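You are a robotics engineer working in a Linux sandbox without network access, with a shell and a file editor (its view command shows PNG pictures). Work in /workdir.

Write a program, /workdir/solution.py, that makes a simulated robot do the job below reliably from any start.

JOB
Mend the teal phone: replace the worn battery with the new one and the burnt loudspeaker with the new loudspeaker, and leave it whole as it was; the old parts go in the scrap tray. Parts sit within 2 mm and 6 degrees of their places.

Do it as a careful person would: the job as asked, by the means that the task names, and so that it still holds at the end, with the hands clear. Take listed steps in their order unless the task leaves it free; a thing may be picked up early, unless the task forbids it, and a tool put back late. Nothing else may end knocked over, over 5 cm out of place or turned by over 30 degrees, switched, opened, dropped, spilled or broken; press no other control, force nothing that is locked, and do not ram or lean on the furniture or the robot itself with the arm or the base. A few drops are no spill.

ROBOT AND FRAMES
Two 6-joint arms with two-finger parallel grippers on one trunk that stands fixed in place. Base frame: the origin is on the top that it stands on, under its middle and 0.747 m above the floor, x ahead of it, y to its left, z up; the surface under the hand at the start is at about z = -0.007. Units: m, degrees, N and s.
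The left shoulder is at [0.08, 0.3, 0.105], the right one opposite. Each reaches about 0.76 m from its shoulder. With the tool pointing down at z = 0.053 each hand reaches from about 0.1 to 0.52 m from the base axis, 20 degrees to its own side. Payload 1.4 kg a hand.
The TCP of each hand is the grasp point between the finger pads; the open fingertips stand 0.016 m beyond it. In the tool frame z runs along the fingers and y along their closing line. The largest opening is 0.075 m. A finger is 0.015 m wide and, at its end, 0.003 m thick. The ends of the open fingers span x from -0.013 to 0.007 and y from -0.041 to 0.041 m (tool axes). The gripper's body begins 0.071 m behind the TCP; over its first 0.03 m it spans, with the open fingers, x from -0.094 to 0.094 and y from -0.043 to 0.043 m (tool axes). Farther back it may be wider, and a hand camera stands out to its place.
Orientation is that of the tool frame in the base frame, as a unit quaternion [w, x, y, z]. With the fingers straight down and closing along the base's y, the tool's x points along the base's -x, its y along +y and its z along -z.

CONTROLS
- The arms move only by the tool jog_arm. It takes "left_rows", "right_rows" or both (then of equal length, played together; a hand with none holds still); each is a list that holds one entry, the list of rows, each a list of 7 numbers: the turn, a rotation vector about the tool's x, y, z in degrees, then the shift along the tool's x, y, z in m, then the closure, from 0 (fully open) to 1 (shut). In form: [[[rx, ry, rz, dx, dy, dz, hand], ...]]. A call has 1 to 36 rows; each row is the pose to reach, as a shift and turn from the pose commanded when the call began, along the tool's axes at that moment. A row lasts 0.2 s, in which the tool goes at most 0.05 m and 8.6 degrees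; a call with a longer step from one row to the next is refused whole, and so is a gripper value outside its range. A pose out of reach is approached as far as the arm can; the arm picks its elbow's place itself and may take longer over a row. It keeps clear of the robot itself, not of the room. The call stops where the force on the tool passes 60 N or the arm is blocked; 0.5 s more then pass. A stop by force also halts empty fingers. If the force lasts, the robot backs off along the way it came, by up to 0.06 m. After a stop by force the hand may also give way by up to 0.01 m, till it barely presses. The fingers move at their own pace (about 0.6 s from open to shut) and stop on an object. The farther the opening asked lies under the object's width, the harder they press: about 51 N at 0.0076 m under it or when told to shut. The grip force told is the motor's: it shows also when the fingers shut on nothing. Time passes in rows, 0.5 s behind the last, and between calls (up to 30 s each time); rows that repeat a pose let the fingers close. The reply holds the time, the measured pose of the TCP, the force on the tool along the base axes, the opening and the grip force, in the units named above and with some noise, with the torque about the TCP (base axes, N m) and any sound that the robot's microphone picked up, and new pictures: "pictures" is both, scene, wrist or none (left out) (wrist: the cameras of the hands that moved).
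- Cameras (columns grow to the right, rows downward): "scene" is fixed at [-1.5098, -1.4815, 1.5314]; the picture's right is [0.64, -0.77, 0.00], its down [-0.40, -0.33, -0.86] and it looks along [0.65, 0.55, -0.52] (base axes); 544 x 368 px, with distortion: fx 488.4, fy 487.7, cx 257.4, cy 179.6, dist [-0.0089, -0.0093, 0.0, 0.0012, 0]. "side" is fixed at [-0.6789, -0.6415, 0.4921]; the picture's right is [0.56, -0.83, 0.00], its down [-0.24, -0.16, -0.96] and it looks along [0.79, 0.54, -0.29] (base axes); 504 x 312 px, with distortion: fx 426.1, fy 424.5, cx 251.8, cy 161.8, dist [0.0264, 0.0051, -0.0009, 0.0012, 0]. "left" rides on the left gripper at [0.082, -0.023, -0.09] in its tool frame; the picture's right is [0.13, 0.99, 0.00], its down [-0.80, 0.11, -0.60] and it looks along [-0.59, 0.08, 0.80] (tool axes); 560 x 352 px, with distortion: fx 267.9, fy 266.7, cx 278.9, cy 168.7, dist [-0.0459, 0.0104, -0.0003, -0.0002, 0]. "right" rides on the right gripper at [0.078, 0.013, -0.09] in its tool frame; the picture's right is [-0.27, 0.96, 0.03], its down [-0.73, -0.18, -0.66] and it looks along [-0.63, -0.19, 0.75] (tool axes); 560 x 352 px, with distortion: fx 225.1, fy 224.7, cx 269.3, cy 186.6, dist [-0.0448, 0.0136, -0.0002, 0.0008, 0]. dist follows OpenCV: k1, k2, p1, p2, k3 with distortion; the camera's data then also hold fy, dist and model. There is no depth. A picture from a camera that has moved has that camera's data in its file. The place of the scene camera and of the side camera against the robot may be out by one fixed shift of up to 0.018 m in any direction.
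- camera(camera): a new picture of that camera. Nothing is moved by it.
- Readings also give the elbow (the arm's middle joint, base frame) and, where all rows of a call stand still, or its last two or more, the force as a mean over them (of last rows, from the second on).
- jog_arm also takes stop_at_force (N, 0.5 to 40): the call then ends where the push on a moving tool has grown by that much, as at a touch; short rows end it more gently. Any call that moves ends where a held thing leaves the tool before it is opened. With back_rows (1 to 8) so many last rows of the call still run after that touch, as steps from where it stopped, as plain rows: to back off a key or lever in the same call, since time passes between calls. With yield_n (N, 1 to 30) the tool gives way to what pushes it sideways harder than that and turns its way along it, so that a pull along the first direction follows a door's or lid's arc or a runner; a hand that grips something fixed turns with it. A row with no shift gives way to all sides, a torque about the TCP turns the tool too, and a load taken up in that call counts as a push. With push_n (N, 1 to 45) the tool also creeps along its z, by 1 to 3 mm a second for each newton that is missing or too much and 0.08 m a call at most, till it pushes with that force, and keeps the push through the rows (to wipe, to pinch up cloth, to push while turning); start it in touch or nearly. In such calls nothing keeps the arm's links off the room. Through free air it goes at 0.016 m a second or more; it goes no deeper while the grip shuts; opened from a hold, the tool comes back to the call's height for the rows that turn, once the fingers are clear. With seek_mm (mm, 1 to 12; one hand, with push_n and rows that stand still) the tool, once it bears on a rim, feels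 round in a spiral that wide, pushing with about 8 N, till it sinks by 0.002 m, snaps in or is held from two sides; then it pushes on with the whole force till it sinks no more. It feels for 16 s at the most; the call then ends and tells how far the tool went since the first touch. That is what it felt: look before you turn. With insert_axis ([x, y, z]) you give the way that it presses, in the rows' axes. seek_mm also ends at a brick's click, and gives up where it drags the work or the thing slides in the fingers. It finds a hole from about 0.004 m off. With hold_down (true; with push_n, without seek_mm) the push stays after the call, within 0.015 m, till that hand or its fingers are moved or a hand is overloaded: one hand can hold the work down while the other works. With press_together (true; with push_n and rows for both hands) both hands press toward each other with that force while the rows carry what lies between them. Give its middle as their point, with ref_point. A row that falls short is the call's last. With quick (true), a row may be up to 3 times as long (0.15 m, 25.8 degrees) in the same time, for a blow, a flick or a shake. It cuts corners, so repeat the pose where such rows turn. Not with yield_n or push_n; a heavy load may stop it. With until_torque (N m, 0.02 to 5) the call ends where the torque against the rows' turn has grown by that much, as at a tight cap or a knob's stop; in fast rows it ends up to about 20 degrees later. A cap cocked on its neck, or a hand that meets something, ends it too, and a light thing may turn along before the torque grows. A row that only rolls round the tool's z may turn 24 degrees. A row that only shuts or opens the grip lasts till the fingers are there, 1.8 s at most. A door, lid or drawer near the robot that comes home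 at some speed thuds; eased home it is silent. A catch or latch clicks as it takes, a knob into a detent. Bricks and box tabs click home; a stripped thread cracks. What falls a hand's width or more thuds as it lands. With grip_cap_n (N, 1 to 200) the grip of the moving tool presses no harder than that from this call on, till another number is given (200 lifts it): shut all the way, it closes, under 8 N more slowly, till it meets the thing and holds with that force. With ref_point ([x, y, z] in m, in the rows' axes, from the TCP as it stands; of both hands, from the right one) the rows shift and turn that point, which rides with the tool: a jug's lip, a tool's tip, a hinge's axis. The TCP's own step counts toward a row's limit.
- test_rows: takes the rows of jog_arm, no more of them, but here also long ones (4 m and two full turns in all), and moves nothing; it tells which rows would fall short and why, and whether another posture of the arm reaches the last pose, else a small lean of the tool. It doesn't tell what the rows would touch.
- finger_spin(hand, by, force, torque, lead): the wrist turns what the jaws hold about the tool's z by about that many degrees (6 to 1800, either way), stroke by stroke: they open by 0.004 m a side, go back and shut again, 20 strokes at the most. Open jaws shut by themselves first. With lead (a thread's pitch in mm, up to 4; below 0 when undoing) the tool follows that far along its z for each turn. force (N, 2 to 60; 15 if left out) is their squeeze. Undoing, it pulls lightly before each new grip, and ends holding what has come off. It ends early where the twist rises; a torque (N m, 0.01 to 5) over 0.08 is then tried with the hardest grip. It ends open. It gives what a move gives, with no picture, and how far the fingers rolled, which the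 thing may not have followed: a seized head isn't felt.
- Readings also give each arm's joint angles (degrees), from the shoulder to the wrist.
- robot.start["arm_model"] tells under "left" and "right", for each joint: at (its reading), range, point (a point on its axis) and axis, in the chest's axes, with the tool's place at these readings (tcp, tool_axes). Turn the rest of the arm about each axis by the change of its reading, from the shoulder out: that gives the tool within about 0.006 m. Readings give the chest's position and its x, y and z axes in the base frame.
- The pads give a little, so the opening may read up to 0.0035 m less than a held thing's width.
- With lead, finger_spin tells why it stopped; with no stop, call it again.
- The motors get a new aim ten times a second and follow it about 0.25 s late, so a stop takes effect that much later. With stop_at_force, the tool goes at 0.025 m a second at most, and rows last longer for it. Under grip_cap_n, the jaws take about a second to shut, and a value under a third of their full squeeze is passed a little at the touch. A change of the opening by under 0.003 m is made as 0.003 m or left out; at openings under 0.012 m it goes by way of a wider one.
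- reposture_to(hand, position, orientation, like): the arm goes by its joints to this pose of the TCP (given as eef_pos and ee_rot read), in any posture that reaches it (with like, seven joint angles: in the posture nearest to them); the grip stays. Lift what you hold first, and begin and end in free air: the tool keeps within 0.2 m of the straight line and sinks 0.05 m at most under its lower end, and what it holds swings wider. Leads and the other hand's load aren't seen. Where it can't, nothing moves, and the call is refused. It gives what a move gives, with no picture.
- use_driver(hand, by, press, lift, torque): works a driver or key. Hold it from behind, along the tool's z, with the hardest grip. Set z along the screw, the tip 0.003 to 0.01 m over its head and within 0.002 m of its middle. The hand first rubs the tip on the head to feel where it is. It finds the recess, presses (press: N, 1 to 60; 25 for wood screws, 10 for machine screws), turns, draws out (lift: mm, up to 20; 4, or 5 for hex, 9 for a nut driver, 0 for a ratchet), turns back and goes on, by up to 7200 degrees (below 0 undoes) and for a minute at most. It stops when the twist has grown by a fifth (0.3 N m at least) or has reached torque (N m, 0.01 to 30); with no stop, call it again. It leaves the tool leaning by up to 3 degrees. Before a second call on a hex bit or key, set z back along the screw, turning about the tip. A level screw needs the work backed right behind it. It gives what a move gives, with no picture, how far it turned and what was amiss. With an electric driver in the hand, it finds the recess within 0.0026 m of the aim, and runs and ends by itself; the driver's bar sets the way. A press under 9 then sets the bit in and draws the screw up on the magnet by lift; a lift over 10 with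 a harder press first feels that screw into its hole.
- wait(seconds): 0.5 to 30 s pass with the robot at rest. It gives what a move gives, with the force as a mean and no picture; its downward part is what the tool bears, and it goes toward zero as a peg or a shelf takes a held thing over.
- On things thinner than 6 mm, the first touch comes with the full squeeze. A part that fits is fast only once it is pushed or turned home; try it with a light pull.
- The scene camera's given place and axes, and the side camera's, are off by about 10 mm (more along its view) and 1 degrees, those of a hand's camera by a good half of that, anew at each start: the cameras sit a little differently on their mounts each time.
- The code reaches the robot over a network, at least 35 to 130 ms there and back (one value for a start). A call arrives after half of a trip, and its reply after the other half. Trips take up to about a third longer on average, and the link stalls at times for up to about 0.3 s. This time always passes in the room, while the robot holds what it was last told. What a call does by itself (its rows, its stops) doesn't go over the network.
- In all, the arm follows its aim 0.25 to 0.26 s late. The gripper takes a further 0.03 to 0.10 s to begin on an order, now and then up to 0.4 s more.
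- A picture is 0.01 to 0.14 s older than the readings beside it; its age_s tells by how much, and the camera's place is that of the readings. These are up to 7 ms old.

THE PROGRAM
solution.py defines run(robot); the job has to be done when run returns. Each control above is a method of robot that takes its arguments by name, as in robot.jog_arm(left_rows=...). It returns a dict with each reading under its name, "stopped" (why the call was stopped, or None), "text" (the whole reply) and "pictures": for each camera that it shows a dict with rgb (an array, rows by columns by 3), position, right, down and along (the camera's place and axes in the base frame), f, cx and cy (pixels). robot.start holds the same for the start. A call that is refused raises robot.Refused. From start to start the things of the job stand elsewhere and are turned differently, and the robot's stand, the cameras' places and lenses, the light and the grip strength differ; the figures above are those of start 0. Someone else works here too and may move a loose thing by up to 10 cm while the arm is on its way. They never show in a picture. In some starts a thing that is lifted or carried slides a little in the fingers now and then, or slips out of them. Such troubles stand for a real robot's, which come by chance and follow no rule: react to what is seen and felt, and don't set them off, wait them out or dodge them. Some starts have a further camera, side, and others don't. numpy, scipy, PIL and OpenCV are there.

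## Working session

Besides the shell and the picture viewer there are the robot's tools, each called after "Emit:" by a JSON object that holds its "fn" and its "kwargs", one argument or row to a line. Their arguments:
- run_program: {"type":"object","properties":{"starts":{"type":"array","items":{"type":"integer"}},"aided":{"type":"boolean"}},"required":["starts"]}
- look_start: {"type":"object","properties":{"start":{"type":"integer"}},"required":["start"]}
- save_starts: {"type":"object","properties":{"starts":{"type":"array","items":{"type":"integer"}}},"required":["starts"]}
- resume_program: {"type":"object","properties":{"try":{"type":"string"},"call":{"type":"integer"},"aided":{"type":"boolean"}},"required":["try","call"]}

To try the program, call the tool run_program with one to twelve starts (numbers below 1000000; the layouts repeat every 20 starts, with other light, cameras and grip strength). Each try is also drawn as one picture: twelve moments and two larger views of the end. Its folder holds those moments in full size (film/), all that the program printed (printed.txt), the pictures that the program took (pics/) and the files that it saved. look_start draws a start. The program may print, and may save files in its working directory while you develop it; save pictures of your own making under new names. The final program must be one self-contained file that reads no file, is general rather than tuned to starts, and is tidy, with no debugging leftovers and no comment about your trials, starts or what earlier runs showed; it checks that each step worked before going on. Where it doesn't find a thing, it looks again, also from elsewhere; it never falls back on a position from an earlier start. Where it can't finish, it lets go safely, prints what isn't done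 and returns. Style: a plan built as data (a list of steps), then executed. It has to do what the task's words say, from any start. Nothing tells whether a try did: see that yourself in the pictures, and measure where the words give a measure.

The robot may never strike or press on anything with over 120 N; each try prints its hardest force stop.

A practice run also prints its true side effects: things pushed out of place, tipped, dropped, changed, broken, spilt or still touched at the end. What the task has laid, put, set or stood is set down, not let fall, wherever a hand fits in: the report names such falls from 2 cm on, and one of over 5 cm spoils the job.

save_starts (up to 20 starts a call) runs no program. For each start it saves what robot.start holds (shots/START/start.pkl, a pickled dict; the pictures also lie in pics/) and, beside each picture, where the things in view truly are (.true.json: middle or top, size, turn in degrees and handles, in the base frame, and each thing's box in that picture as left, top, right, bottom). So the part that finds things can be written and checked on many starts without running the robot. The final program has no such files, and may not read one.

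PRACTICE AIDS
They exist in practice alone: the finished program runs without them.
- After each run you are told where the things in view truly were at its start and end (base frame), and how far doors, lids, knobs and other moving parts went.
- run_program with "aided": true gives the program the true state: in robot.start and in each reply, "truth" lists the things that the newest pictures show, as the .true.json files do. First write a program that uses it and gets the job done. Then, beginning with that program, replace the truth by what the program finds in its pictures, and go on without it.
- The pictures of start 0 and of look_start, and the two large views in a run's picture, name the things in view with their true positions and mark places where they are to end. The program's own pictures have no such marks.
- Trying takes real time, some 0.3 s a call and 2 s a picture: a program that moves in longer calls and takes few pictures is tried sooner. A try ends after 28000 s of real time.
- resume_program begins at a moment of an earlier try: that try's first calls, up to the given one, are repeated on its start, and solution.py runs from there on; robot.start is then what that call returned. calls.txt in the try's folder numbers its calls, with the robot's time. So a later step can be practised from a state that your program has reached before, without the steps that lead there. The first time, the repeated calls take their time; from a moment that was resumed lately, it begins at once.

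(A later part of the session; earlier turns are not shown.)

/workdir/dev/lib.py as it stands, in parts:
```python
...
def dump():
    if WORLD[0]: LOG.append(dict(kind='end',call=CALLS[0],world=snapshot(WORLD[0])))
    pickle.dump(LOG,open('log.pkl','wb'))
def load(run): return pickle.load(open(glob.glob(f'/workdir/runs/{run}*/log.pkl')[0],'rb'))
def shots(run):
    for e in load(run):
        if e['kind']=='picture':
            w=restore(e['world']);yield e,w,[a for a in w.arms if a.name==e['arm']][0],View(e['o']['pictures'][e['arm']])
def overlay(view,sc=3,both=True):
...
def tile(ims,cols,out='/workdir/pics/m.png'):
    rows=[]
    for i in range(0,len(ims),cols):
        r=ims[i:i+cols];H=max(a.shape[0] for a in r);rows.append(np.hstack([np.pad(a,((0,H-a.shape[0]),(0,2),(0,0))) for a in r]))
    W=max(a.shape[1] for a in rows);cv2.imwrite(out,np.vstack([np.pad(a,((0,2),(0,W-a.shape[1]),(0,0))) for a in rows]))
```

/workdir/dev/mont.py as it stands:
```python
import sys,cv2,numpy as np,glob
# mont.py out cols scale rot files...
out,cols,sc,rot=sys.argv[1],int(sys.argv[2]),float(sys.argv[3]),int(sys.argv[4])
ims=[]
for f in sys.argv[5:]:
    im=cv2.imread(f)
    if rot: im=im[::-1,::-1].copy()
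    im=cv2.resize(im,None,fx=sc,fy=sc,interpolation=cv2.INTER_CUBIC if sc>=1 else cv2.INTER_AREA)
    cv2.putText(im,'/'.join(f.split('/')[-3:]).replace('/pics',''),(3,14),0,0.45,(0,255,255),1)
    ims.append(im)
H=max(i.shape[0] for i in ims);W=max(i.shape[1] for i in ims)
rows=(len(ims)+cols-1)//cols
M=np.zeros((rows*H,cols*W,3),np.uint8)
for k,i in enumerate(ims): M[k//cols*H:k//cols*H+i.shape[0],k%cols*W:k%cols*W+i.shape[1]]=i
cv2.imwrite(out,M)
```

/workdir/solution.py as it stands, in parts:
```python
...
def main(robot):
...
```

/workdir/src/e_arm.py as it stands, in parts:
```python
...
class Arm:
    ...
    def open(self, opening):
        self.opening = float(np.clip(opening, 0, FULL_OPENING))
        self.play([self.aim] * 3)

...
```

Emit:
{"fn": "run_program", "kwargs": {
  "starts": [0,1,2,6,9,13],
  "aided": true
}}

```text
start 0: the program ran to its end; ended at 49 s after 40 calls; force stops 0; side effects: none; picture: runs/017_start0/film.png
truly, at the start (base frame, m): phone frame middle [0.35, 0.038, 0.026], turned -100.0 degrees; battery middle [0.287, 0.245, 0.007], turned 127.0 degrees; back shell middle [0.35, 0.038, 0.029], turned -100.0 degrees; scrap top [0.313, -0.282, -0.003], turned -97.0 degrees; scrap tray middle [0.313, -0.282, 0.006], turned -97.0 degrees; parts rest middle [0.295, 0.216, -0.001], turned -71.0 degrees; air duster can middle [0.584, -0.496, 0.083], turned -68.0 degrees; leaflet middle [0.602, -0.088, 0.116], turned -100.0 degrees; shell carton middle [0.723, 0.417, 0.077], turned -111.0 degrees; shell carton middle [0.728, 0.421, 0.044], turned -106.0 degrees; shell carton middle [0.732, 0.424, 0.01], turned -113.0 degrees
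truly, at the end (base frame, m): phone frame middle [0.35, 0.038, 0.026], turned -100.0 degrees; battery middle [0.287, 0.245, 0.007], turned 127.0 degrees; back shell middle [0.35, 0.038, 0.029], turned -100.0 degrees; scrap top [0.313, -0.282, -0.003], turned -97.0 degrees; scrap tray middle [0.313, -0.282, 0.006], turned -97.0 degrees; parts rest middle [0.295, 0.216, -0.001], turned -71.0 degrees; leaflet middle [0.602, -0.088, 0.116], turned -100.0 degrees; air duster can middle [0.584, -0.496, 0.083], turned -68.0 degrees
-0.6 -1.3 -0.9 1.1 | F 1.5 0.7 -0.1 | gap 16.0 
   #6 play r n7 t7 p 200.4 -198.9 133.6 | dq -0.4 -0.5 1.0 1.2 0.6 0.5 | F -1.2 -1.2 -1.7 | gap 16.0 
   #7 picture right
   #8 play r n7 t9 p 118.8 -138.5 134.2 | dq -0.3 -0.8 1.1 1.4 -1.0 0.4 | F -0.3 -1.2 -1.6 | gap 16.0 
   #9 picture right
   #10 play r n15 t13 p 209.1 -386.8 133.0 | dq 0.2 -0.6 1.2 1.1 0.8 -1.0 | F -0.9 0.5 -1.1 | gap 16.0 
   #11 picture right
   #12 play l n8 t15 p 225.8 302.2 138.0 | dq -0.0 0.6 -0.8 -1.0 -1.1 0.7 | F 1.6 -0.7 1.7 | gap 75.2 
   #13 picture left
      fit fingers         0.35   4.60   1.31  -0.13   0.10   0.23  -0.00 score 0.82 share 1.00
   #14 play l n3 t17 p 225.8 302.7 138.1 | dq 0.1 0.6 -0.9 -1.0 -0.9 0.7 | F 1.9 0.2 1.7 | gap 55.2 
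   #15 picture left
      fit fingers        -0.01   0.03  -0.08  -0.01   0.05   0.02  -0.00 score 0.82 share 1.00
   #16 play l n3 t19 p 225.5 302.6 138.0 | dq 0.1 0.7 -0.8 -0.9 -0.9 0.7 | F 1.2 -0.2 0.4 | gap 16.0 
   #17 play l n7 t21 p 199.2 197.9 133.2 | dq -0.1 -0.8 1.3 1.0 0.6 1.4 | F -1.7 1.1 -1.6 | gap 16.0 
   #18 picture left
   #19 play l n7 t23 p 119.4 137.4 133.0 | dq -0.6 -0.6 1.2 1.0 -1.0 1.1 | F 0.4 2.4 -2.2 | gap 16.0 
   #20 picture left
   #21 play l n15 t27 p 209.6 388.2 133.5 | dq 0.2 -0.7 1.1 1.0 0.8 -1.5 | F -1.8 -1.5 -1.2 | gap 16.0 
   #22 picture left
   #23 reset l n0 t0 p 209.0 388.0 133.8 | dq 0.1 0.2 0.1 0.1 0.2 0.1 | F -0.2 -0.1 -0.5 | gap 16.0 
   #24 play l n3 t29 p 208.9 388.1 133.8 | dq 0.1 0.2 0.1 0.1 0.1 0.0 | F -1.2 -0.6 -0.7 | gap 65.6 
   #25 play l n8 t31 p 297.3 244.0 73.6 | dq -0.8 -0.8 1.5 0.7 -0.5 -1.3 | F -2.0 1.6 -1.8 | gap 65.6 
   #26 picture left
   #27 play l n7 t34 p 294.0 239.8 52.9 | dq -0.6 -0.9 -0.8 1.1 -0.8 1.1 | F 0.4 0.1 1.8 | gap 65.6 
   #28 picture left
   #29 play l n10 t36 p 293.2 249.4 38.8 | dq 0.4 -1.0 -0.6 1.0 0.9 -1.3 | F -0.1 -0.6 0.9 | gap 65.6 
   #30 picture left
   #31 play l n5 t38 p 315.4 178.2 61.2 | dq 0.0 -1.2 1.3 -1.4 -0.7 1.5 | F -2.7 1.9 -0.5 | gap 65.6 
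   #32 picture left
   #33 play l n8 t40 p 313.0 170.8 39.9 | dq -0.2 -1.2 -0.8 1.0 1.0 1.7 | F -0.6 0.2 1.3 | gap 65.6 
   #34 picture left
   #35 play l n10 t43 p 318.7 184.8 39.0 | dq 0.5 1.8 -1.0 1.2 -0.8 -1.4 | F 2.9 -0.8 0.1 | gap 65.6 
   #36 picture left
   #37 play l n14 t46 p 281.5 55.8 98.7 | dq -0.5 -0.9 1.1 1.2 -1.0 -1.0 | F -0.9 2.3 -0.9 | gap 65.6 
   #38 picture left
   #39 play l n6 t48 p 317.8 57.8 176.1 | dq -0.4 1.0 -1.4 2.0 -1.2 1.2 | F 1.6 -1.7 1.2 | gap 65.6 
   #40 picture left

start 1: the program ran to its end; ended at 50 s after 40 calls; force stops 0; side effects: none; picture: runs/017_start1/film.png
truly, at the start (base frame, m): phone frame middle [0.359, -0.029, 0.033], turned -87.0 degrees; battery middle [0.454, 0.221, 0.013], turned -79.0 degrees; loudspeaker middle [0.461, 0.158, 0.013], turned -87.0 degrees; back shell middle [0.359, -0.029, 0.036], turned -87.0 degrees; scrap top [0.387, -0.347, 0.002], turned -80.0 degrees; scrap tray middle [0.387, -0.347, 0.01], turned -80.0 degrees; parts rest middle [0.455, 0.193, 0.005], turned -82.0 degrees; leaflet middle [0.584, -0.111, 0.125], turned -90.0 degrees; shell carton middle [0.574, 0.495, 0.081], turned -86.0 degrees; shell carton middle [0.577, 0.5, 0.048], turned -81.0 degrees; shell carton middle [0.579, 0.505, 0.015], turned -88.0 degrees; air duster can middle [0.653, -0.549, 0.085], turned -44.0 degrees
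truly, at the end (base frame, m): phone frame middle [0.359, -0.029, 0.033], turned -87.0 degrees; battery middle [0.454, 0.221, 0.013], turned -79.0 degrees; loudspeaker middle [0.461, 0.158, 0.013], turned -87.0 degrees; back shell middle [0.359, -0.029, 0.036], turned -87.0 degrees; scrap top [0.387, -0.347, 0.002], turned -80.0 degrees; scrap tray middle [0.387, -0.347, 0.01], turned -80.0 degrees; parts rest middle [0.455, 0.193, 0.005], turned -82.0 degrees; leaflet middle [0.584, -0.111, 0.125], turned -90.0 degrees
0.8 -0.8 -1.4 -0.9 0.6 | F 1.0 1.0 1.9 | gap 16.0 
   #6 play r n7 t7 p 198.9 -198.6 131.9 | dq -0.4 -0.6 1.5 1.0 0.2 0.5 | F -1.2 -1.3 -1.8 | gap 16.0 
   #7 picture right
   #8 play r n7 t9 p 117.8 -137.5 134.2 | dq -0.1 -0.6 1.0 1.4 -1.0 1.1 | F -1.0 -2.3 -1.9 | gap 16.0 
   #9 picture right
   #10 play r n15 t13 p 208.9 -385.5 132.5 | dq 0.6 -0.7 1.4 1.1 1.0 -0.7 | F -1.3 2.2 -1.3 | gap 16.0 
   #11 picture right
   #12 play l n8 t16 p 227.1 300.4 138.0 | dq 0.7 0.7 -0.9 -1.2 -1.0 1.1 | F 1.4 -0.7 0.6 | gap 75.1 
   #13 picture left
      fit fingers        -6.30   5.26   6.36  -0.12   0.01   0.52   0.00 score 0.83 share 1.00
   #14 play l n3 t17 p 227.1 300.7 137.7 | dq 0.7 0.7 -0.9 -1.2 -0.9 1.1 | F 1.2 0.0 0.4 | gap 55.1 
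   #15 picture left
      fit fingers        -0.04  -0.02  -0.03  -0.05   0.03   0.01  -0.00 score 0.82 share 1.00
   #16 play l n3 t19 p 227.2 300.9 137.8 | dq 0.6 0.8 -0.9 -1.2 -0.9 0.9 | F 1.0 -0.2 0.9 | gap 16.0 
   #17 play l n7 t20 p 200.6 198.3 132.4 | dq -0.4 -0.6 1.4 0.8 0.6 1.0 | F -2.0 1.2 -1.2 | gap 16.0 
   #18 picture left
   #19 play l n7 t22 p 118.6 136.8 132.7 | dq -0.1 -0.4 1.2 1.0 -0.9 1.0 | F 0.2 1.7 -1.3 | gap 16.0 
   #20 picture left
   #21 play l n15 t26 p 209.3 387.1 131.9 | dq 0.2 -0.8 1.6 0.7 1.0 -1.0 | F -2.0 -1.0 -0.8 | gap 16.0 
   #22 picture left
   #23 reset l n0 t0 p 208.4 386.9 132.4 | dq 0.1 0.2 0.1 0.2 0.2 0.0 | F 0.5 -0.1 0.7 | gap 16.0 
   #24 play l n3 t28 p 208.3 387.1 132.5 | dq 0.0 0.2 0.1 0.2 0.1 -0.1 | F 0.8 -0.4 0.5 | gap 65.9 
   #25 play l n13 t32 p 458.7 216.5 83.7 | dq -0.0 -2.2 2.5 -2.1 0.9 1.0 | F -4.1 0.3 -1.2 | gap 65.9 
   #26 picture left
   #27 play l n8 t34 p 457.9 214.3 53.7 | dq -0.4 -0.3 -0.3 1.1 1.1 0.9 | F 2.2 -0.9 1.0 | gap 65.9 
   #28 picture left
   #29 play l n11 t37 p 461.8 228.3 46.3 | dq 0.3 1.2 -0.8 1.2 -1.0 -1.3 | F 1.7 -0.2 1.1 | gap 65.9 
   #30 picture left
   #31 play l n5 t38 p 469.5 152.4 70.3 | dq -0.1 -1.3 0.7 -1.5 1.0 1.2 | F -3.0 0.8 -0.4 | gap 65.9 
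   #32 picture left
   #33 play l n8 t41 p 464.9 148.9 44.2 | dq -0.2 2.4 -0.9 1.3 1.2 1.4 | F 4.6 -1.6 0.3 | gap 65.9 
   #34 picture left
   #35 play l n11 t43 p 468.5 163.5 41.6 | dq 0.4 2.1 -0.5 -0.3 -1.0 -1.2 | F 4.1 -1.9 0.2 | gap 65.9 
   #36 picture left
   #37 play l n21 t48 p 286.9 -9.9 99.1 | dq -0.3 -1.1 1.1 -1.3 -1.2 -1.0 | F -1.3 2.2 -1.0 | gap 65.9 
   #38 picture left
   #39 play l n7 t50 p 329.0 -9.3 172.4 | dq -0.8 1.2 -0.6 0.9 -1.7 -0.5 | F 1.7 -2.4 1.8 | gap 65.9 
   #40 picture left

start 2: the program ran to its end; ended at 51 s after 40 calls; force stops 0; side effects: none; picture: runs/017_start2/film.png
truly, at the start (base frame, m): phone frame middle [0.337, 0.072, 0.025], turned -77.0 degrees; battery middle [0.295, 0.229, 0.007], turned -76.0 degrees; loudspeaker middle [0.298, 0.168, 0.007], turned -78.0 degrees; back shell middle [0.337, 0.072, 0.029], turned -77.0 degrees; scrap top [0.414, -0.232, -0.005], turned -60.0 degrees; leaflet middle [0.515, 0.185, 0.131], turned -78.0 degrees; scrap tray middle [0.414, -0.232, 0.003], turned -60.0 degrees; parts rest middle [0.296, 0.204, -0.002], turned -77.0 degrees; air duster can middle [0.725, -0.353, 0.088], turned -66.0 degrees; shell carton middle [0.47, 0.598, 0.073], turned -104.0 degrees; shell carton middle [0.474, 0.601, 0.04], turned -99.0 degrees; shell carton middle [0.478, 0.605, 0.008], turned -106.0 degrees
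truly, at the end (base frame, m): phone frame middle [0.337, 0.072, 0.025], turned -77.0 degrees; battery middle [0.295, 0.229, 0.007], turned -76.0 degrees; loudspeaker middle [0.298, 0.168, 0.007], turned -78.0 degrees; back shell middle [0.337, 0.072, 0.029], turned -77.0 degrees; scrap top [0.414, -0.232, -0.005], turned -60.0 degrees; parts rest middle [0.296, 0.204, -0.002], turned -77.0 degrees; leaflet middle [0.515, 0.185, 0.131], turned -78.0 degrees; scrap tray middle [0.414, -0.232, 0.003], turned -60.0 degrees
0.6 -0.4 -1.4 -0.6 0.9 | F 2.6 -0.5 0.3 | gap 16.0 
   #6 play r n7 t8 p 200.8 -200.1 131.2 | dq -0.7 -0.3 1.5 0.9 0.7 0.5 | F -1.0 -1.5 -1.6 | gap 16.0 
   #7 picture right
   #8 play r n7 t10 p 118.9 -138.2 135.1 | dq -0.2 -0.9 0.9 1.5 -0.8 0.0 | F -0.3 -1.6 -1.5 | gap 16.0 
   #9 picture right
   #10 play r n15 t14 p 210.5 -388.7 134.2 | dq -0.0 -0.1 0.6 1.3 0.8 -1.7 | F -1.5 1.1 -1.3 | gap 16.0 
   #11 picture right
   #12 play l n8 t16 p 225.9 302.1 135.9 | dq 0.3 0.6 -0.3 -1.4 -0.9 0.6 | F 0.8 -0.7 1.0 | gap 75.0 
   #13 picture left
      fit fingers        -0.38   3.74  -3.85  -0.60  -0.23   0.59  -0.00 score 0.68 share 1.00
   #14 play l n3 t18 p 225.9 303.2 135.8 | dq 0.3 0.7 -0.3 -1.4 -0.6 0.4 | F 1.7 -1.4 1.5 | gap 54.9 
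   #15 picture left
      fit fingers        -0.13  -0.02   0.15  -0.02  -0.10   0.06   0.00 score 0.68 share 1.00
   #16 play l n3 t20 p 225.9 303.1 135.8 | dq 0.3 0.7 -0.3 -1.4 -0.6 0.4 | F 1.4 0.1 1.7 | gap 16.0 
   #17 play l n7 t22 p 200.6 197.9 132.4 | dq -0.3 -0.4 1.2 0.9 0.5 0.7 | F -0.1 1.0 -0.9 | gap 16.0 
   #18 picture left
   #19 play l n7 t24 p 119.1 137.3 133.9 | dq -0.4 -0.8 1.1 1.1 -1.0 0.8 | F -0.1 1.4 -2.7 | gap 16.0 
   #20 picture left
   #21 play l n15 t28 p 207.2 387.7 134.7 | dq 0.2 -1.0 1.1 1.5 0.9 -1.1 | F -1.6 -0.8 -1.7 | gap 16.0 
   #22 picture left
   #23 reset l n0 t0 p 207.2 387.4 134.6 | dq 0.1 0.3 0.1 0.0 0.0 0.1 | F 1.4 -0.6 -0.7 | gap 16.0 
   #24 play l n3 t30 p 207.1 387.5 134.6 | dq 0.1 0.3 0.1 0.0 0.0 0.1 | F 0.9 0.2 0.4 | gap 65.5 
   #25 play l n9 t33 p 305.4 222.0 76.2 | dq 0.0 -0.8 0.9 1.1 0.3 -0.3 | F -3.5 1.4 -1.8 | gap 65.5 
   #26 picture left
   #27 play l n7 t35 p 302.1 222.5 50.0 | dq -0.5 -0.6 -1.3 1.4 -0.9 1.3 | F 0.4 1.5 1.3 | gap 65.5 
   #28 picture left
   #29 play l n10 t38 p 304.5 233.4 43.9 | dq 0.4 1.5 -1.1 1.2 0.9 -1.3 | F 2.4 -0.8 1.2 | gap 65.5 
   #30 picture left
   #31 play l n5 t39 p 304.0 169.6 60.9 | dq -0.5 -1.0 1.3 -1.1 -0.8 0.8 | F -2.3 0.6 -1.3 | gap 65.5 
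   #32 picture left
   #33 play l n8 t42 p 303.2 159.9 39.8 | dq -0.6 -1.0 -0.9 1.1 0.8 1.1 | F 0.9 0.3 1.4 | gap 65.5 
   #34 picture left
   #35 play l n10 t45 p 309.2 171.8 40.3 | dq 0.5 1.7 -1.2 1.1 -0.7 -1.0 | F 2.5 -1.7 -0.1 | gap 65.5 
   #36 picture left
   #37 play l n15 t48 p 266.5 89.6 100.9 | dq 0.0 -1.1 0.8 1.8 -0.8 -0.7 | F -2.3 2.1 -0.3 | gap 65.5 
   #38 picture left
   #39 play l n7 t51 p 306.1 90.7 170.9 | dq -0.5 1.0 -0.2 0.5 -1.5 -0.9 | F 1.1 -2.2 0.7 | gap 65.5 
   #40 picture left

start 6: the program ran to its end; ended at 52 s after 40 calls; force stops 0; side effects: none; picture: runs/017_start6/film.png
truly, at the start (base frame, m): phone frame middle [0.266, -0.076, 0.028], turned -98.0 degrees; battery middle [0.343, 0.081, 0.009], turned 80.0 degrees; loudspeaker middle [0.329, 0.016, 0.009], turned 70.0 degrees; back shell middle [0.266, -0.076, 0.031], turned -98.0 degrees; scrap top [0.231, -0.387, -0.001], turned -87.0 degrees; shell carton middle [0.587, 0.381, 0.083], turned -119.0 degrees; shell carton middle [0.592, 0.384, 0.048], turned -114.0 degrees; scrap tray middle [0.231, -0.387, 0.007], turned -87.0 degrees; shell carton middle [0.597, 0.387, 0.013], turned -121.0 degrees; parts rest middle [0.34, 0.053, 0.001], turned -103.0 degrees; leaflet middle [0.516, 0.006, 0.134], turned -98.0 degrees; air duster can middle [0.511, -0.671, 0.087], turned -138.0 degrees
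truly, at the end (base frame, m): phone frame middle [0.266, -0.076, 0.028], turned -98.0 degrees; battery middle [0.343, 0.081, 0.009], turned 80.0 degrees; loudspeaker middle [0.329, 0.016, 0.009], turned 70.0 degrees; back shell middle [0.266, -0.076, 0.031], turned -98.0 degrees; scrap top [0.231, -0.387, -0.001], turned -87.0 degrees; scrap tray middle [0.231, -0.387, 0.007], turned -87.0 degrees; parts rest middle [0.34, 0.053, 0.001], turned -103.0 degrees; leaflet middle [0.516, 0.006, 0.134], turned -98.0 degrees; air duster can middle [0.511, -0.671, 0.087], turned -138.0 degrees
 -0.4 0.3 -0.5 -0.9 -0.8 -0.2 | F 0.4 0.4 0.8 | gap 16.0 
   #6 play r n7 t8 p 199.7 -199.4 131.9 | dq -0.5 -1.0 1.7 0.7 0.4 0.4 | F -1.1 -2.0 -1.1 | gap 16.0 
   #7 picture right
   #8 play r n7 t10 p 118.9 -136.6 133.1 | dq -0.1 -0.7 1.2 0.9 -0.9 0.7 | F -0.4 -1.9 -1.4 | gap 16.0 
   #9 picture right
   #10 play r n15 t14 p 209.5 -387.8 131.0 | dq 0.1 -0.7 1.7 0.5 1.0 -1.1 | F -2.0 1.1 -1.0 | gap 16.0 
   #11 picture right
   #12 play l n8 t16 p 225.4 300.5 139.0 | dq 0.4 0.6 -1.0 -0.7 -1.3 0.5 | F 1.4 0.2 1.4 | gap 74.9 
   #13 picture left
      fit fingers         3.03   2.32  -2.55  -0.12  -0.30   0.32  -0.00 score 0.69 share 1.00
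   #14 play l n3 t18 p 225.4 300.9 139.0 | dq 0.2 0.6 -1.0 -0.7 -1.4 0.5 | F 1.7 -0.3 0.4 | gap 55.0 
   #15 picture left
      fit fingers         0.02   0.01  -0.04  -0.02  -0.03  -0.04  -0.00 score 0.77 share 1.00
   #16 play l n3 t19 p 225.4 300.9 139.0 | dq 0.2 0.6 -1.0 -0.7 -1.4 0.5 | F 0.9 0.0 1.3 | gap 16.0 
   #17 play l n7 t21 p 198.8 200.7 133.4 | dq 0.0 -1.2 1.6 1.2 -1.1 1.1 | F -1.7 2.1 -1.5 | gap 16.0 
   #18 picture left
   #19 play l n7 t23 p 116.6 136.9 134.4 | dq -0.2 -0.9 1.0 1.3 0.2 1.0 | F 0.2 1.9 -1.3 | gap 16.0 
   #20 picture left
   #21 play l n15 t27 p 208.0 389.9 132.2 | dq 0.4 -0.6 1.4 0.8 -0.1 -0.7 | F -2.1 -1.7 -1.7 | gap 16.0 
   #22 picture left
   #23 reset l n0 t0 p 208.0 389.4 132.2 | dq 0.2 0.3 0.1 0.1 0.0 0.1 | F 0.2 -0.1 0.3 | gap 16.0 
   #24 play l n3 t30 p 208.0 389.4 132.2 | dq 0.2 0.3 0.1 0.1 0.0 0.1 | F 0.2 0.4 -0.3 | gap 66.3 
   #25 play l n14 t33 p 348.2 79.6 77.7 | dq -0.2 -1.2 1.4 -1.4 1.0 0.7 | F -3.7 2.6 -1.9 | gap 66.3 
   #26 picture left
   #27 play l n7 t35 p 346.2 74.6 50.8 | dq -0.2 -1.3 -0.3 1.1 -1.0 1.2 | F 0.5 0.6 0.4 | gap 66.3 
   #28 picture left
   #29 play l n11 t38 p 351.6 86.5 44.2 | dq 0.3 1.5 -0.5 0.8 0.9 -1.3 | F 2.1 -1.3 0.8 | gap 66.3 
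   #30 picture left
   #31 play l n5 t40 p 334.6 12.4 65.9 | dq 0.0 -1.1 0.4 -0.9 -0.8 1.3 | F -3.1 3.0 -1.2 | gap 66.3 
   #32 picture left
   #33 play l n8 t42 p 334.4 6.0 44.1 | dq -0.4 -1.4 1.3 0.9 0.1 1.2 | F -3.3 2.7 -0.7 | gap 66.3 
   #34 picture left
   #35 play l n10 t45 p 339.6 19.3 40.0 | dq 0.5 2.1 -1.2 1.2 -0.9 -1.2 | F 2.9 -3.0 0.8 | gap 66.3 
   #36 picture left
   #37 play l n23 t50 p 191.7 -56.0 99.5 | dq -0.1 -1.1 1.1 -1.0 -1.3 -0.6 | F -0.3 3.9 -2.3 | gap 66.3 
   #38 picture left
   #39 play l n7 t52 p 232.6 -56.4 173.1 | dq -0.4 1.0 -0.7 1.2 -1.8 -0.8 | F 0.4 -3.1 1.8 | gap 66.3 
   #40 picture left

start 9: the program ran to its end; ended at 53 s after 40 calls; force stops 0; side effects: none; picture: runs/017_start9/film.png
truly, at the start (base frame, m): phone frame middle [0.267, -0.133, 0.024], turned -104.0 degrees; battery middle [0.277, 0.048, 0.005], turned -140.0 degrees; loudspeaker middle [0.227, 0.014, 0.005], turned -143.0 degrees; back shell middle [0.267, -0.133, 0.027], turned -104.0 degrees; scrap top [0.204, -0.437, -0.006], turned -111.0 degrees; scrap tray middle [0.204, -0.437, 0.003], turned -111.0 degrees; shell carton middle [0.627, 0.238, 0.073], turned -155.0 degrees; shell carton middle [0.633, 0.238, 0.04], turned -150.0 degrees; shell carton middle [0.638, 0.237, 0.007], turned -157.0 degrees; leaflet middle [0.503, -0.095, 0.113], turned -112.0 degrees; parts rest middle [0.257, 0.035, -0.003], turned -138.0 degrees
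truly, at the end (base frame, m): phone frame middle [0.267, -0.133, 0.024], turned -104.0 degrees; battery middle [0.277, 0.048, 0.005], turned -140.0 degrees; loudspeaker middle [0.227, 0.014, 0.005], turned -143.0 degrees; back shell middle [0.267, -0.133, 0.027], turned -104.0 degrees; scrap top [0.204, -0.437, -0.006], turned -111.0 degrees; scrap tray middle [0.204, -0.437, 0.003], turned -111.0 degrees; parts rest middle [0.257, 0.035, -0.003], turned -138.0 degrees; leaflet middle [0.503, -0.095, 0.113], turned -112.0 degrees; air duster can middle [0.425, -0.76, 0.079], turned -66.0 degrees
2 0.9 -1.1 -1.2 -0.8 0.8 | F 2.3 -0.2 1.2 | gap 16.1 
   #6 play r n7 t7 p 197.8 -200.2 135.2 | dq -0.4 -1.0 1.0 1.8 0.4 0.5 | F -2.2 -0.8 -3.1 | gap 16.1 
   #7 picture right
   #8 play r n7 t9 p 118.2 -138.7 132.8 | dq -0.3 -0.8 1.4 1.2 -1.0 1.0 | F -0.6 -1.7 -1.7 | gap 16.1 
   #9 picture right
   #10 play r n15 t13 p 207.3 -384.9 133.5 | dq 0.6 -1.1 1.5 1.4 0.9 -0.7 | F -1.3 1.4 0.0 | gap 16.1 
   #11 picture right
   #12 play l n8 t16 p 226.0 301.8 137.6 | dq 0.3 0.5 -0.6 -1.2 -1.0 0.7 | F 1.6 -1.0 1.3 | gap 74.9 
   #13 picture left
      fit fingers        -5.04   2.53   0.07   0.24   0.45   0.22   0.00 score 0.68 share 1.00
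   #14 play l n3 t17 p 226.0 302.5 137.6 | dq 0.3 0.5 -0.7 -1.2 -0.7 0.7 | F 2.0 -1.6 0.8 | gap 54.9 
   #15 picture left
      fit fingers        -0.10  -0.03   0.09   0.03   0.06   0.03   0.00 score 0.78 share 1.00
   #16 play l n3 t19 p 225.7 302.6 137.4 | dq 0.3 0.5 -0.6 -1.2 -0.8 0.4 | F 2.3 -0.5 1.1 | gap 16.1 
   #17 play l n7 t21 p 200.2 199.9 133.0 | dq -0.7 -0.6 1.2 1.2 0.5 0.7 | F -0.7 1.1 -2.8 | gap 16.1 
   #18 picture left
   #19 play l n7 t23 p 119.2 137.8 130.6 | dq -0.2 -0.6 1.8 0.6 -0.7 0.7 | F 0.1 1.5 -1.0 | gap 16.1 
   #20 picture left
   #21 play l n15 t27 p 210.9 387.1 133.2 | dq 0.5 -0.4 1.0 1.0 0.9 -1.3 | F -1.8 -1.7 -1.1 | gap 16.1 
   #22 picture left
   #23 reset l n0 t0 p 210.3 386.8 133.4 | dq 0.1 0.2 0.1 0.1 0.2 0.1 | F 0.0 -0.2 0.1 | gap 16.1 
   #24 play l n3 t30 p 210.3 386.6 133.5 | dq 0.2 0.2 0.1 0.2 0.2 0.1 | F 0.2 0.0 0.2 | gap 65.8 
   #25 play l n14 t33 p 283.7 49.3 73.9 | dq -0.4 -1.3 1.5 -1.4 -0.8 -1.0 | F -2.9 3.6 -1.0 | gap 65.8 
   #26 picture left
   #27 play l n7 t35 p 283.1 39.7 49.2 | dq -0.6 -1.3 1.3 1.1 0.9 1.5 | F -1.1 2.5 -1.1 | gap 65.8 
   #28 picture left
   #29 play l n11 t38 p 286.0 52.2 40.6 | dq 0.7 1.8 -1.1 1.3 -0.6 -1.4 | F 2.5 -1.8 0.5 | gap 65.8 
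   #30 picture left
   #31 play l n5 t40 p 233.3 11.9 59.7 | dq -0.5 -1.0 1.0 -1.4 0.6 1.1 | F -1.8 3.0 -0.7 | gap 65.8 
   #32 picture left
   #33 play l n8 t42 p 233.2 6.7 39.1 | dq -0.5 -1.4 1.4 1.1 -0.7 1.6 | F -0.7 2.6 -0.2 | gap 65.8 
   #34 picture left
   #35 play l n10 t45 p 235.6 16.8 39.1 | dq 0.4 1.7 -1.2 1.6 0.9 -1.5 | F 1.6 -1.9 0.6 | gap 65.8 
   #36 picture left
   #37 play l n23 t50 p 195.7 -113.0 98.1 | dq -0.4 -1.4 1.9 -2.0 -1.0 -1.0 | F -1.7 4.6 -2.4 | gap 65.8 
   #38 picture left
   #39 play l n7 t53 p 234.9 -114.7 172.9 | dq -0.4 1.6 -1.2 1.5 -1.3 -0.2 | F 0.2 -3.4 1.3 | gap 65.8 
   #40 picture left

start 13: the program ran to its end; ended at 52 s after 40 calls; force stops 0; side effects: none; picture: runs/017_start13/film.png
truly, at the start (base frame, m): phone frame middle [0.343, -0.093, 0.028], turned -94.0 degrees; battery middle [0.333, 0.131, 0.011], turned -74.0 degrees; loudspeaker middle [0.338, 0.073, 0.011], turned 106.0 degrees; back shell middle [0.343, -0.093, 0.031], turned -94.0 degrees; scrap top [0.324, -0.414, 0.0], turned -95.0 degrees; scrap tray middle [0.324, -0.414, 0.009], turned -95.0 degrees; parts rest middle [0.337, 0.108, 0.002], turned -79.0 degrees; shell carton middle [0.631, 0.373, 0.083], turned -75.0 degrees; shell carton middle [0.633, 0.379, 0.048], turned -70.0 degrees; shell carton middle [0.634, 0.385, 0.014], turned -77.0 degrees; leaflet middle [0.547, -0.023, 0.126], turned -95.0 degrees; air duster can middle [0.586, -0.589, 0.082], turned -44.0 degrees
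truly, at the end (base frame, m): phone frame middle [0.343, -0.093, 0.028], turned -94.0 degrees; battery middle [0.333, 0.131, 0.011], turned -74.0 degrees; loudspeaker middle [0.338, 0.073, 0.011], turned 106.0 degrees; back shell middle [0.343, -0.093, 0.031], turned -94.0 degrees; scrap top [0.324, -0.414, 0.0], turned -95.0 degrees; scrap tray middle [0.324, -0.414, 0.009], turned -95.0 degrees; parts rest middle [0.337, 0.108, 0.002], turned -79.0 degrees; leaflet middle [0.547, -0.023, 0.126], turned -95.0 degrees; air duster can middle [0.586, -0.589, 0.082], turned -44.0 degrees
0 -0.7 -0.9 -0.9 -0.2 | F 1.7 1.2 0.8 | gap 16.0 
   #6 play r n7 t8 p 200.1 -198.5 134.0 | dq -0.5 -0.7 1.0 1.2 0.4 0.7 | F -1.9 -1.0 -2.6 | gap 16.0 
   #7 picture right
   #8 play r n7 t10 p 118.7 -136.5 133.0 | dq -0.3 -0.7 1.2 0.8 -1.0 1.0 | F -0.7 -2.4 -1.7 | gap 16.0 
   #9 picture right
   #10 play r n15 t14 p 209.0 -388.9 132.3 | dq 0.4 -0.7 1.4 0.7 1.1 -0.9 | F -2.0 1.0 -0.9 | gap 16.0 
   #11 picture right
   #12 play l n8 t16 p 228.0 302.7 138.4 | dq 0.3 1.2 -1.3 -1.0 -0.7 0.8 | F 1.8 -0.5 1.2 | gap 75.0 
   #13 picture left
      fit fingers        -8.15   8.83   2.97  -0.29  -0.11   0.22   0.00 score 0.73 share 1.00
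   #14 play l n3 t18 p 227.3 302.6 137.7 | dq 0.3 1.1 -1.1 -1.0 -0.7 0.8 | F 1.7 -0.3 1.7 | gap 55.0 
   #15 picture left
      fit fingers        -0.06   0.04   0.06  -0.07  -0.03  -0.07   0.00 score 0.74 share 1.00
   #16 play l n3 t19 p 227.1 302.7 137.7 | dq 0.3 1.0 -1.0 -1.0 -0.7 0.8 | F 2.3 0.0 1.1 | gap 16.0 
   #17 play l n7 t21 p 201.1 197.1 133.3 | dq 0.1 -0.3 0.9 1.0 0.7 0.7 | F -2.3 1.6 -0.7 | gap 16.0 
   #18 picture left
   #19 play l n7 t24 p 119.1 135.7 134.7 | dq -0.1 -0.4 0.6 1.2 -0.9 0.7 | F -0.8 2.5 -1.9 | gap 16.0 
   #20 picture left
   #21 play l n15 t27 p 209.7 386.9 133.1 | dq 0.2 -0.7 1.2 1.0 0.8 -1.2 | F -1.5 -1.2 -1.2 | gap 16.0 
   #22 picture left
   #23 reset l n0 t0 p 209.4 386.4 133.2 | dq 0.1 0.3 0.1 0.1 0.0 0.1 | F 0.7 -0.8 -0.8 | gap 16.0 
   #24 play l n3 t30 p 209.7 386.3 133.3 | dq 0.2 0.3 0.1 0.1 0.0 0.1 | F 0.5 0.0 0.0 | gap 66.1 
   #25 play l n12 t33 p 338.2 130.6 81.6 | dq -0.2 -1.5 1.4 -1.2 -0.9 -1.0 | F -2.3 2.1 -2.3 | gap 66.1 
   #26 picture left
   #27 play l n7 t35 p 336.9 122.1 53.8 | dq -0.2 -1.4 -0.5 0.8 0.8 1.3 | F 0.2 -0.7 0.4 | gap 66.1 
   #28 picture left
   #29 play l n11 t38 p 340.8 138.0 45.4 | dq 0.5 1.5 -0.5 1.0 -0.6 -1.2 | F 2.0 -0.7 0.4 | gap 66.1 
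   #30 picture left
   #31 play l n5 t40 p 343.5 69.4 66.7 | dq -0.1 -1.4 1.2 -1.5 0.8 1.1 | F -3.7 1.6 -0.3 | gap 66.1 
   #32 picture left
   #33 play l n8 t42 p 343.8 65.3 45.5 | dq -0.4 -1.3 1.4 1.2 -0.9 1.2 | F -2.1 2.9 -0.8 | gap 66.1 
   #34 picture left
   #35 play l n10 t45 p 346.8 75.9 42.6 | dq 0.4 1.9 -0.8 1.1 0.8 -1.2 | F 2.8 -2.2 1.2 | gap 66.1 
   #36 picture left
   #37 play l n21 t50 p 269.5 -73.4 100.1 | dq -0.1 -1.7 1.9 -1.7 -0.8 -0.8 | F -1.3 4.3 -2.0 | gap 66.1 
   #38 picture left
   #39 play l n7 t52 p 311.0 -73.8 172.4 | dq -0.4 1.5 -1.0 1.5 -1.3 0.9 | F 0.6 -3.7 1.3 | gap 66.1 
   #40 picture left
```

```bash
cd /workdir && cat >> dev/lib.py <<'E'
def logged(main):
    def run(robot):
        import contextlib,traceback
        with open('trace.txt','w') as f, contextlib.redirect_stdout(f):
            try: main(robot)
            except BaseException: traceback.print_exc(file=f);raise
            finally: dump()
    return run
E
python3 dev/mont.py pics/m.png 3 1 1 runs/017_start0/pics/{013_left,018_left,020_left,002_right,007_right,009_right}.png runs/017_start{0,6,13}/pics/040_left.png; python3 dev/mont.py pics/m2.png 3 1 1 runs/017_start{0,2,13}/pics/{028,030,036}_left.png
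```

```text
[ WARN:0@0.008] global loadsave.cpp:275 findDecoder imread_('runs/017_start0/pics/013_left.png'): can't open/read file: check file path/integrity
Traceback (most recent call last):
  File "/workdir/dev/mont.py", line 7, in <module>
    if rot: im=im[::-1,::-1].copy()
               ~~^^^^^^^^^^^
TypeError: 'NoneType' object is not subscriptable
[ WARN:0@0.008] global loadsave.cpp:275 findDecoder imread_('runs/017_start0/pics/028_left.png'): can't open/read file: check file path/integrity
Traceback (most recent call last):
  File "/workdir/dev/mont.py", line 7, in <module>
    if rot: im=im[::-1,::-1].copy()
               ~~^^^^^^^^^^^
TypeError: 'NoneType' object is not subscriptable
```

View /workdir/pics/m.png

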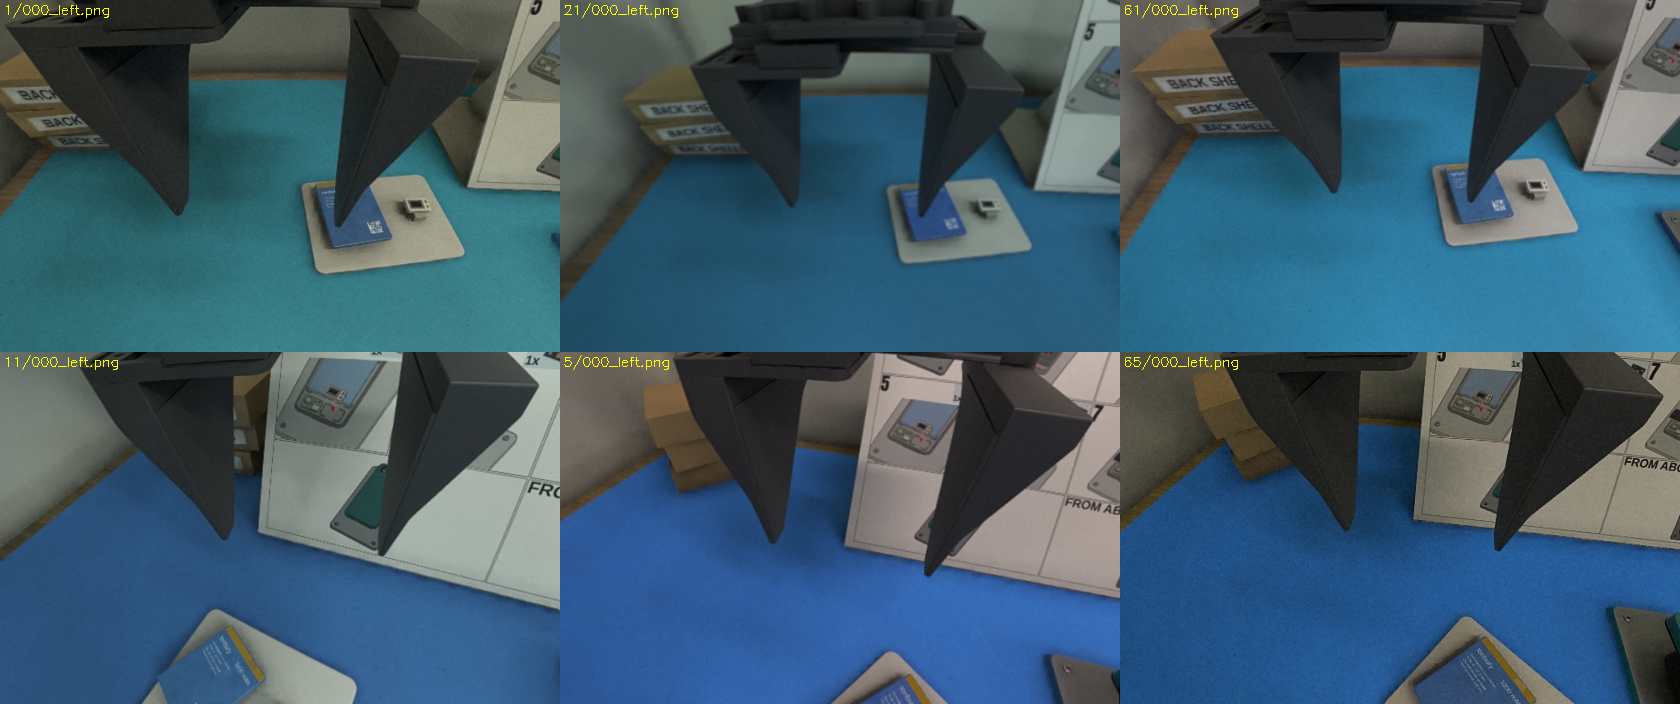

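View /workdir/pics/m2.png

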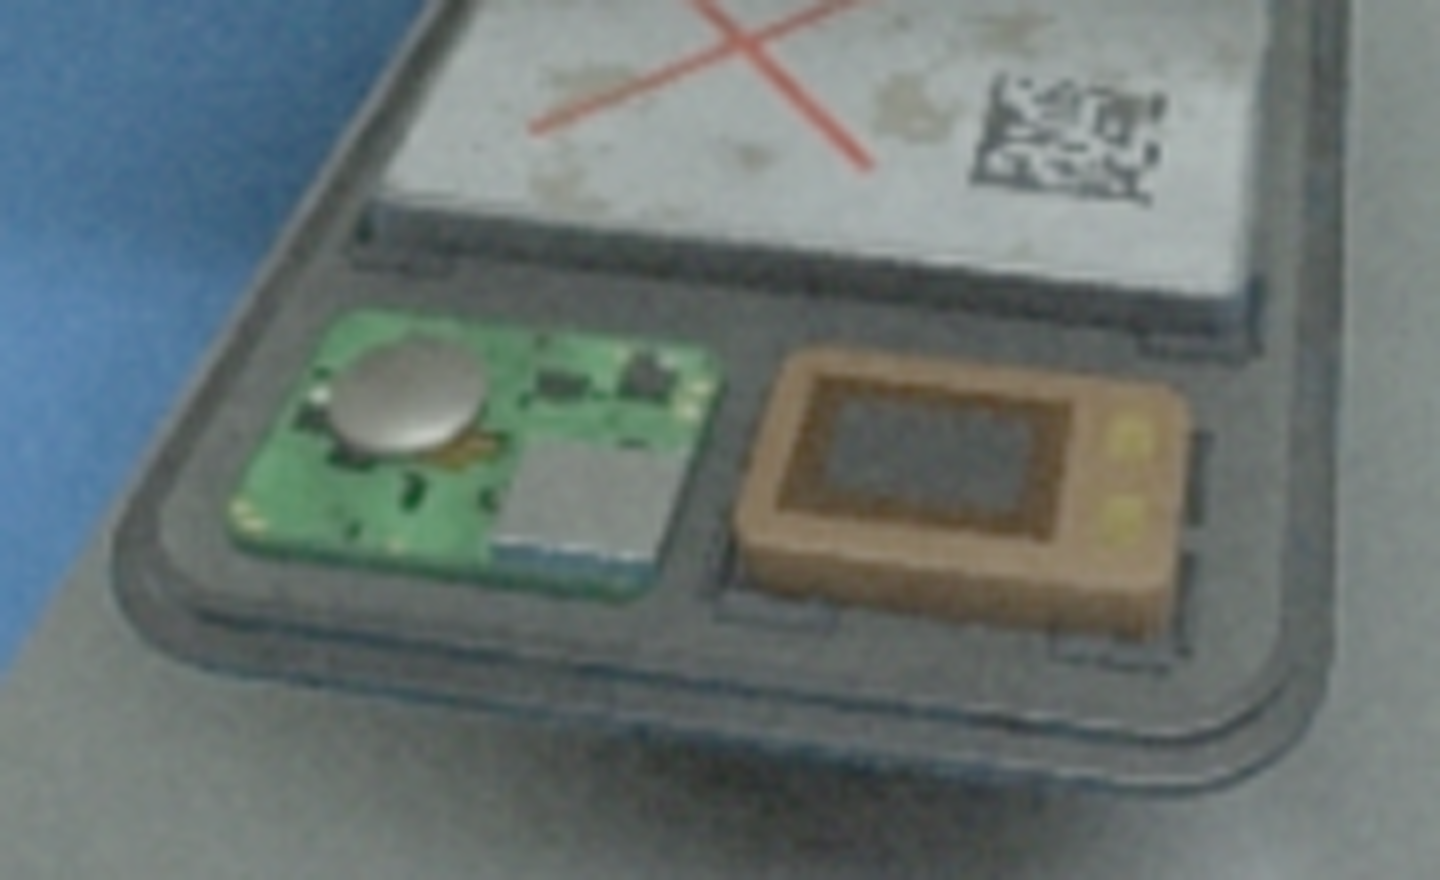

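```bash
cd /workdir && ls runs/017_start0/pics | grep png | tr '\n' ' '; head -5 runs/017_start0/calls.txt | cut -c1-150; tail -2 runs/017_start0/calls.txt | cut -c1-150
cat > dev/v.py <<'E'
# v.py cols scale run:call,call,... [crop=x0,y0,x1,y1]
from lib import *
cols,sc=int(sys.argv[1]),float(sys.argv[2]);ims=[];crop=None
for a in sys.argv[3:]:
    if a.startswith('crop='): crop=list(map(int,a[5:].split(',')));continue
    run,cs=a.split(':');P=[e for e in load(run) if e['kind']=='picture']
    for c in map(int,cs.split(',')):
        e=min(P,key=lambda e:abs(e['call']-c));im=e['o']['pictures'][e['arm']]['rgb'][::-1,::-1,::-1]
        if crop: im=im[crop[1]:crop[3],crop[0]:crop[2]]
        im=cv2.resize((255*(im/255.)**.75).astype(np.uint8),None,fx=sc,fy=sc,interpolation=cv2.INTER_CUBIC if sc>=1 else cv2.INTER_AREA)
        cv2.putText(im,f"{run} #{e['call']} {e['arm'][0]}",(3,14),0,0.45,(0,255,255),1);ims.append(im)
tile(ims,cols)
E
rm -f pics/m.png; python3 dev/v.py 3 0.9 017_start0:13,18,20,2,7,9,40 017_start6:40 017_start13:40
```

```text
000_left.png 000_right.png 000_scene.png 000_side.png 002_right.png 004_right.png 008_right.png 010_right.png 013_right.png 015_left.png 017_left.png 021_left.png 023_left.png 026_left.png 030_left.png 033_left.png 035_left.png 037_left.png 040_left.png 042_left.png 045_left.png 047_left.png 1 2.2 s jog_arm
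2 2.3 s camera
3 3.8 s jog_arm
4 3.9 s camera
5 5.4 s jog_arm
39 48.4 s jog_arm
40 48.5 s camera
```

View /workdir/pics/m.png

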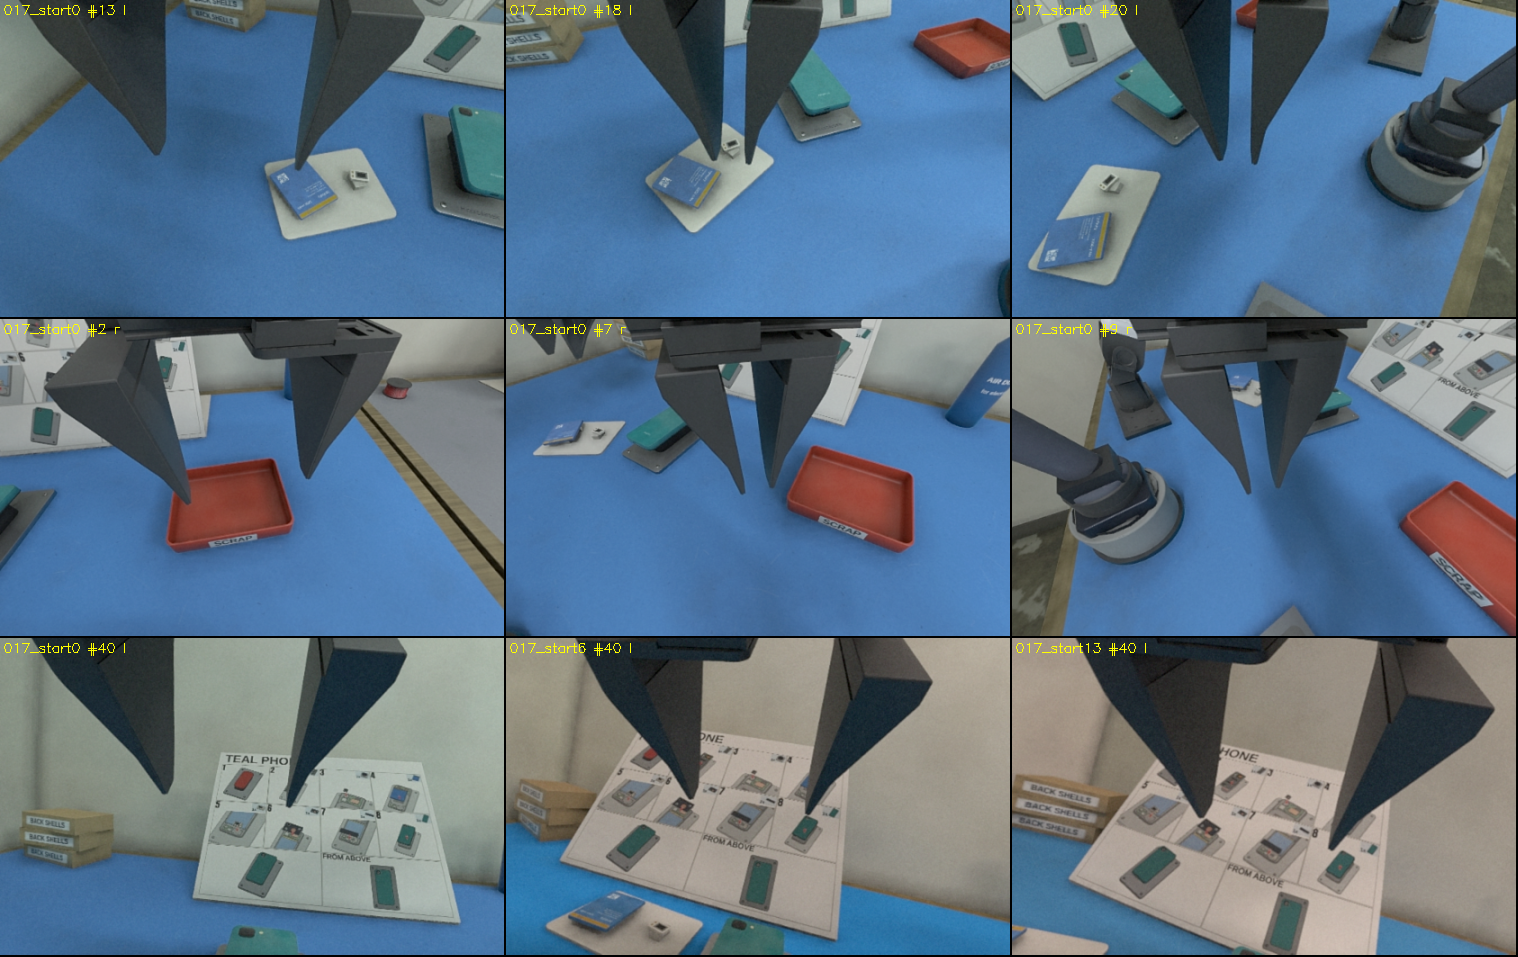

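```bash
cd /workdir && python3 dev/v.py 3 2 crop=225,115,495,255 017_start0:40 crop=90,100,380,240 017_start6:40 crop=100,110,380,250 017_start13:40 crop=190,100,460,240 017_start1:40 crop=120,90,410,230 017_start2:40 crop=90,90,370,230 017_start9:40; mv pics/m.png pics/m2.png; python3 dev/v.py 3 2 crop=150,110,410,300 017_start0:28,30,36 017_start13:28,30,36
```

```text
(no output)
```

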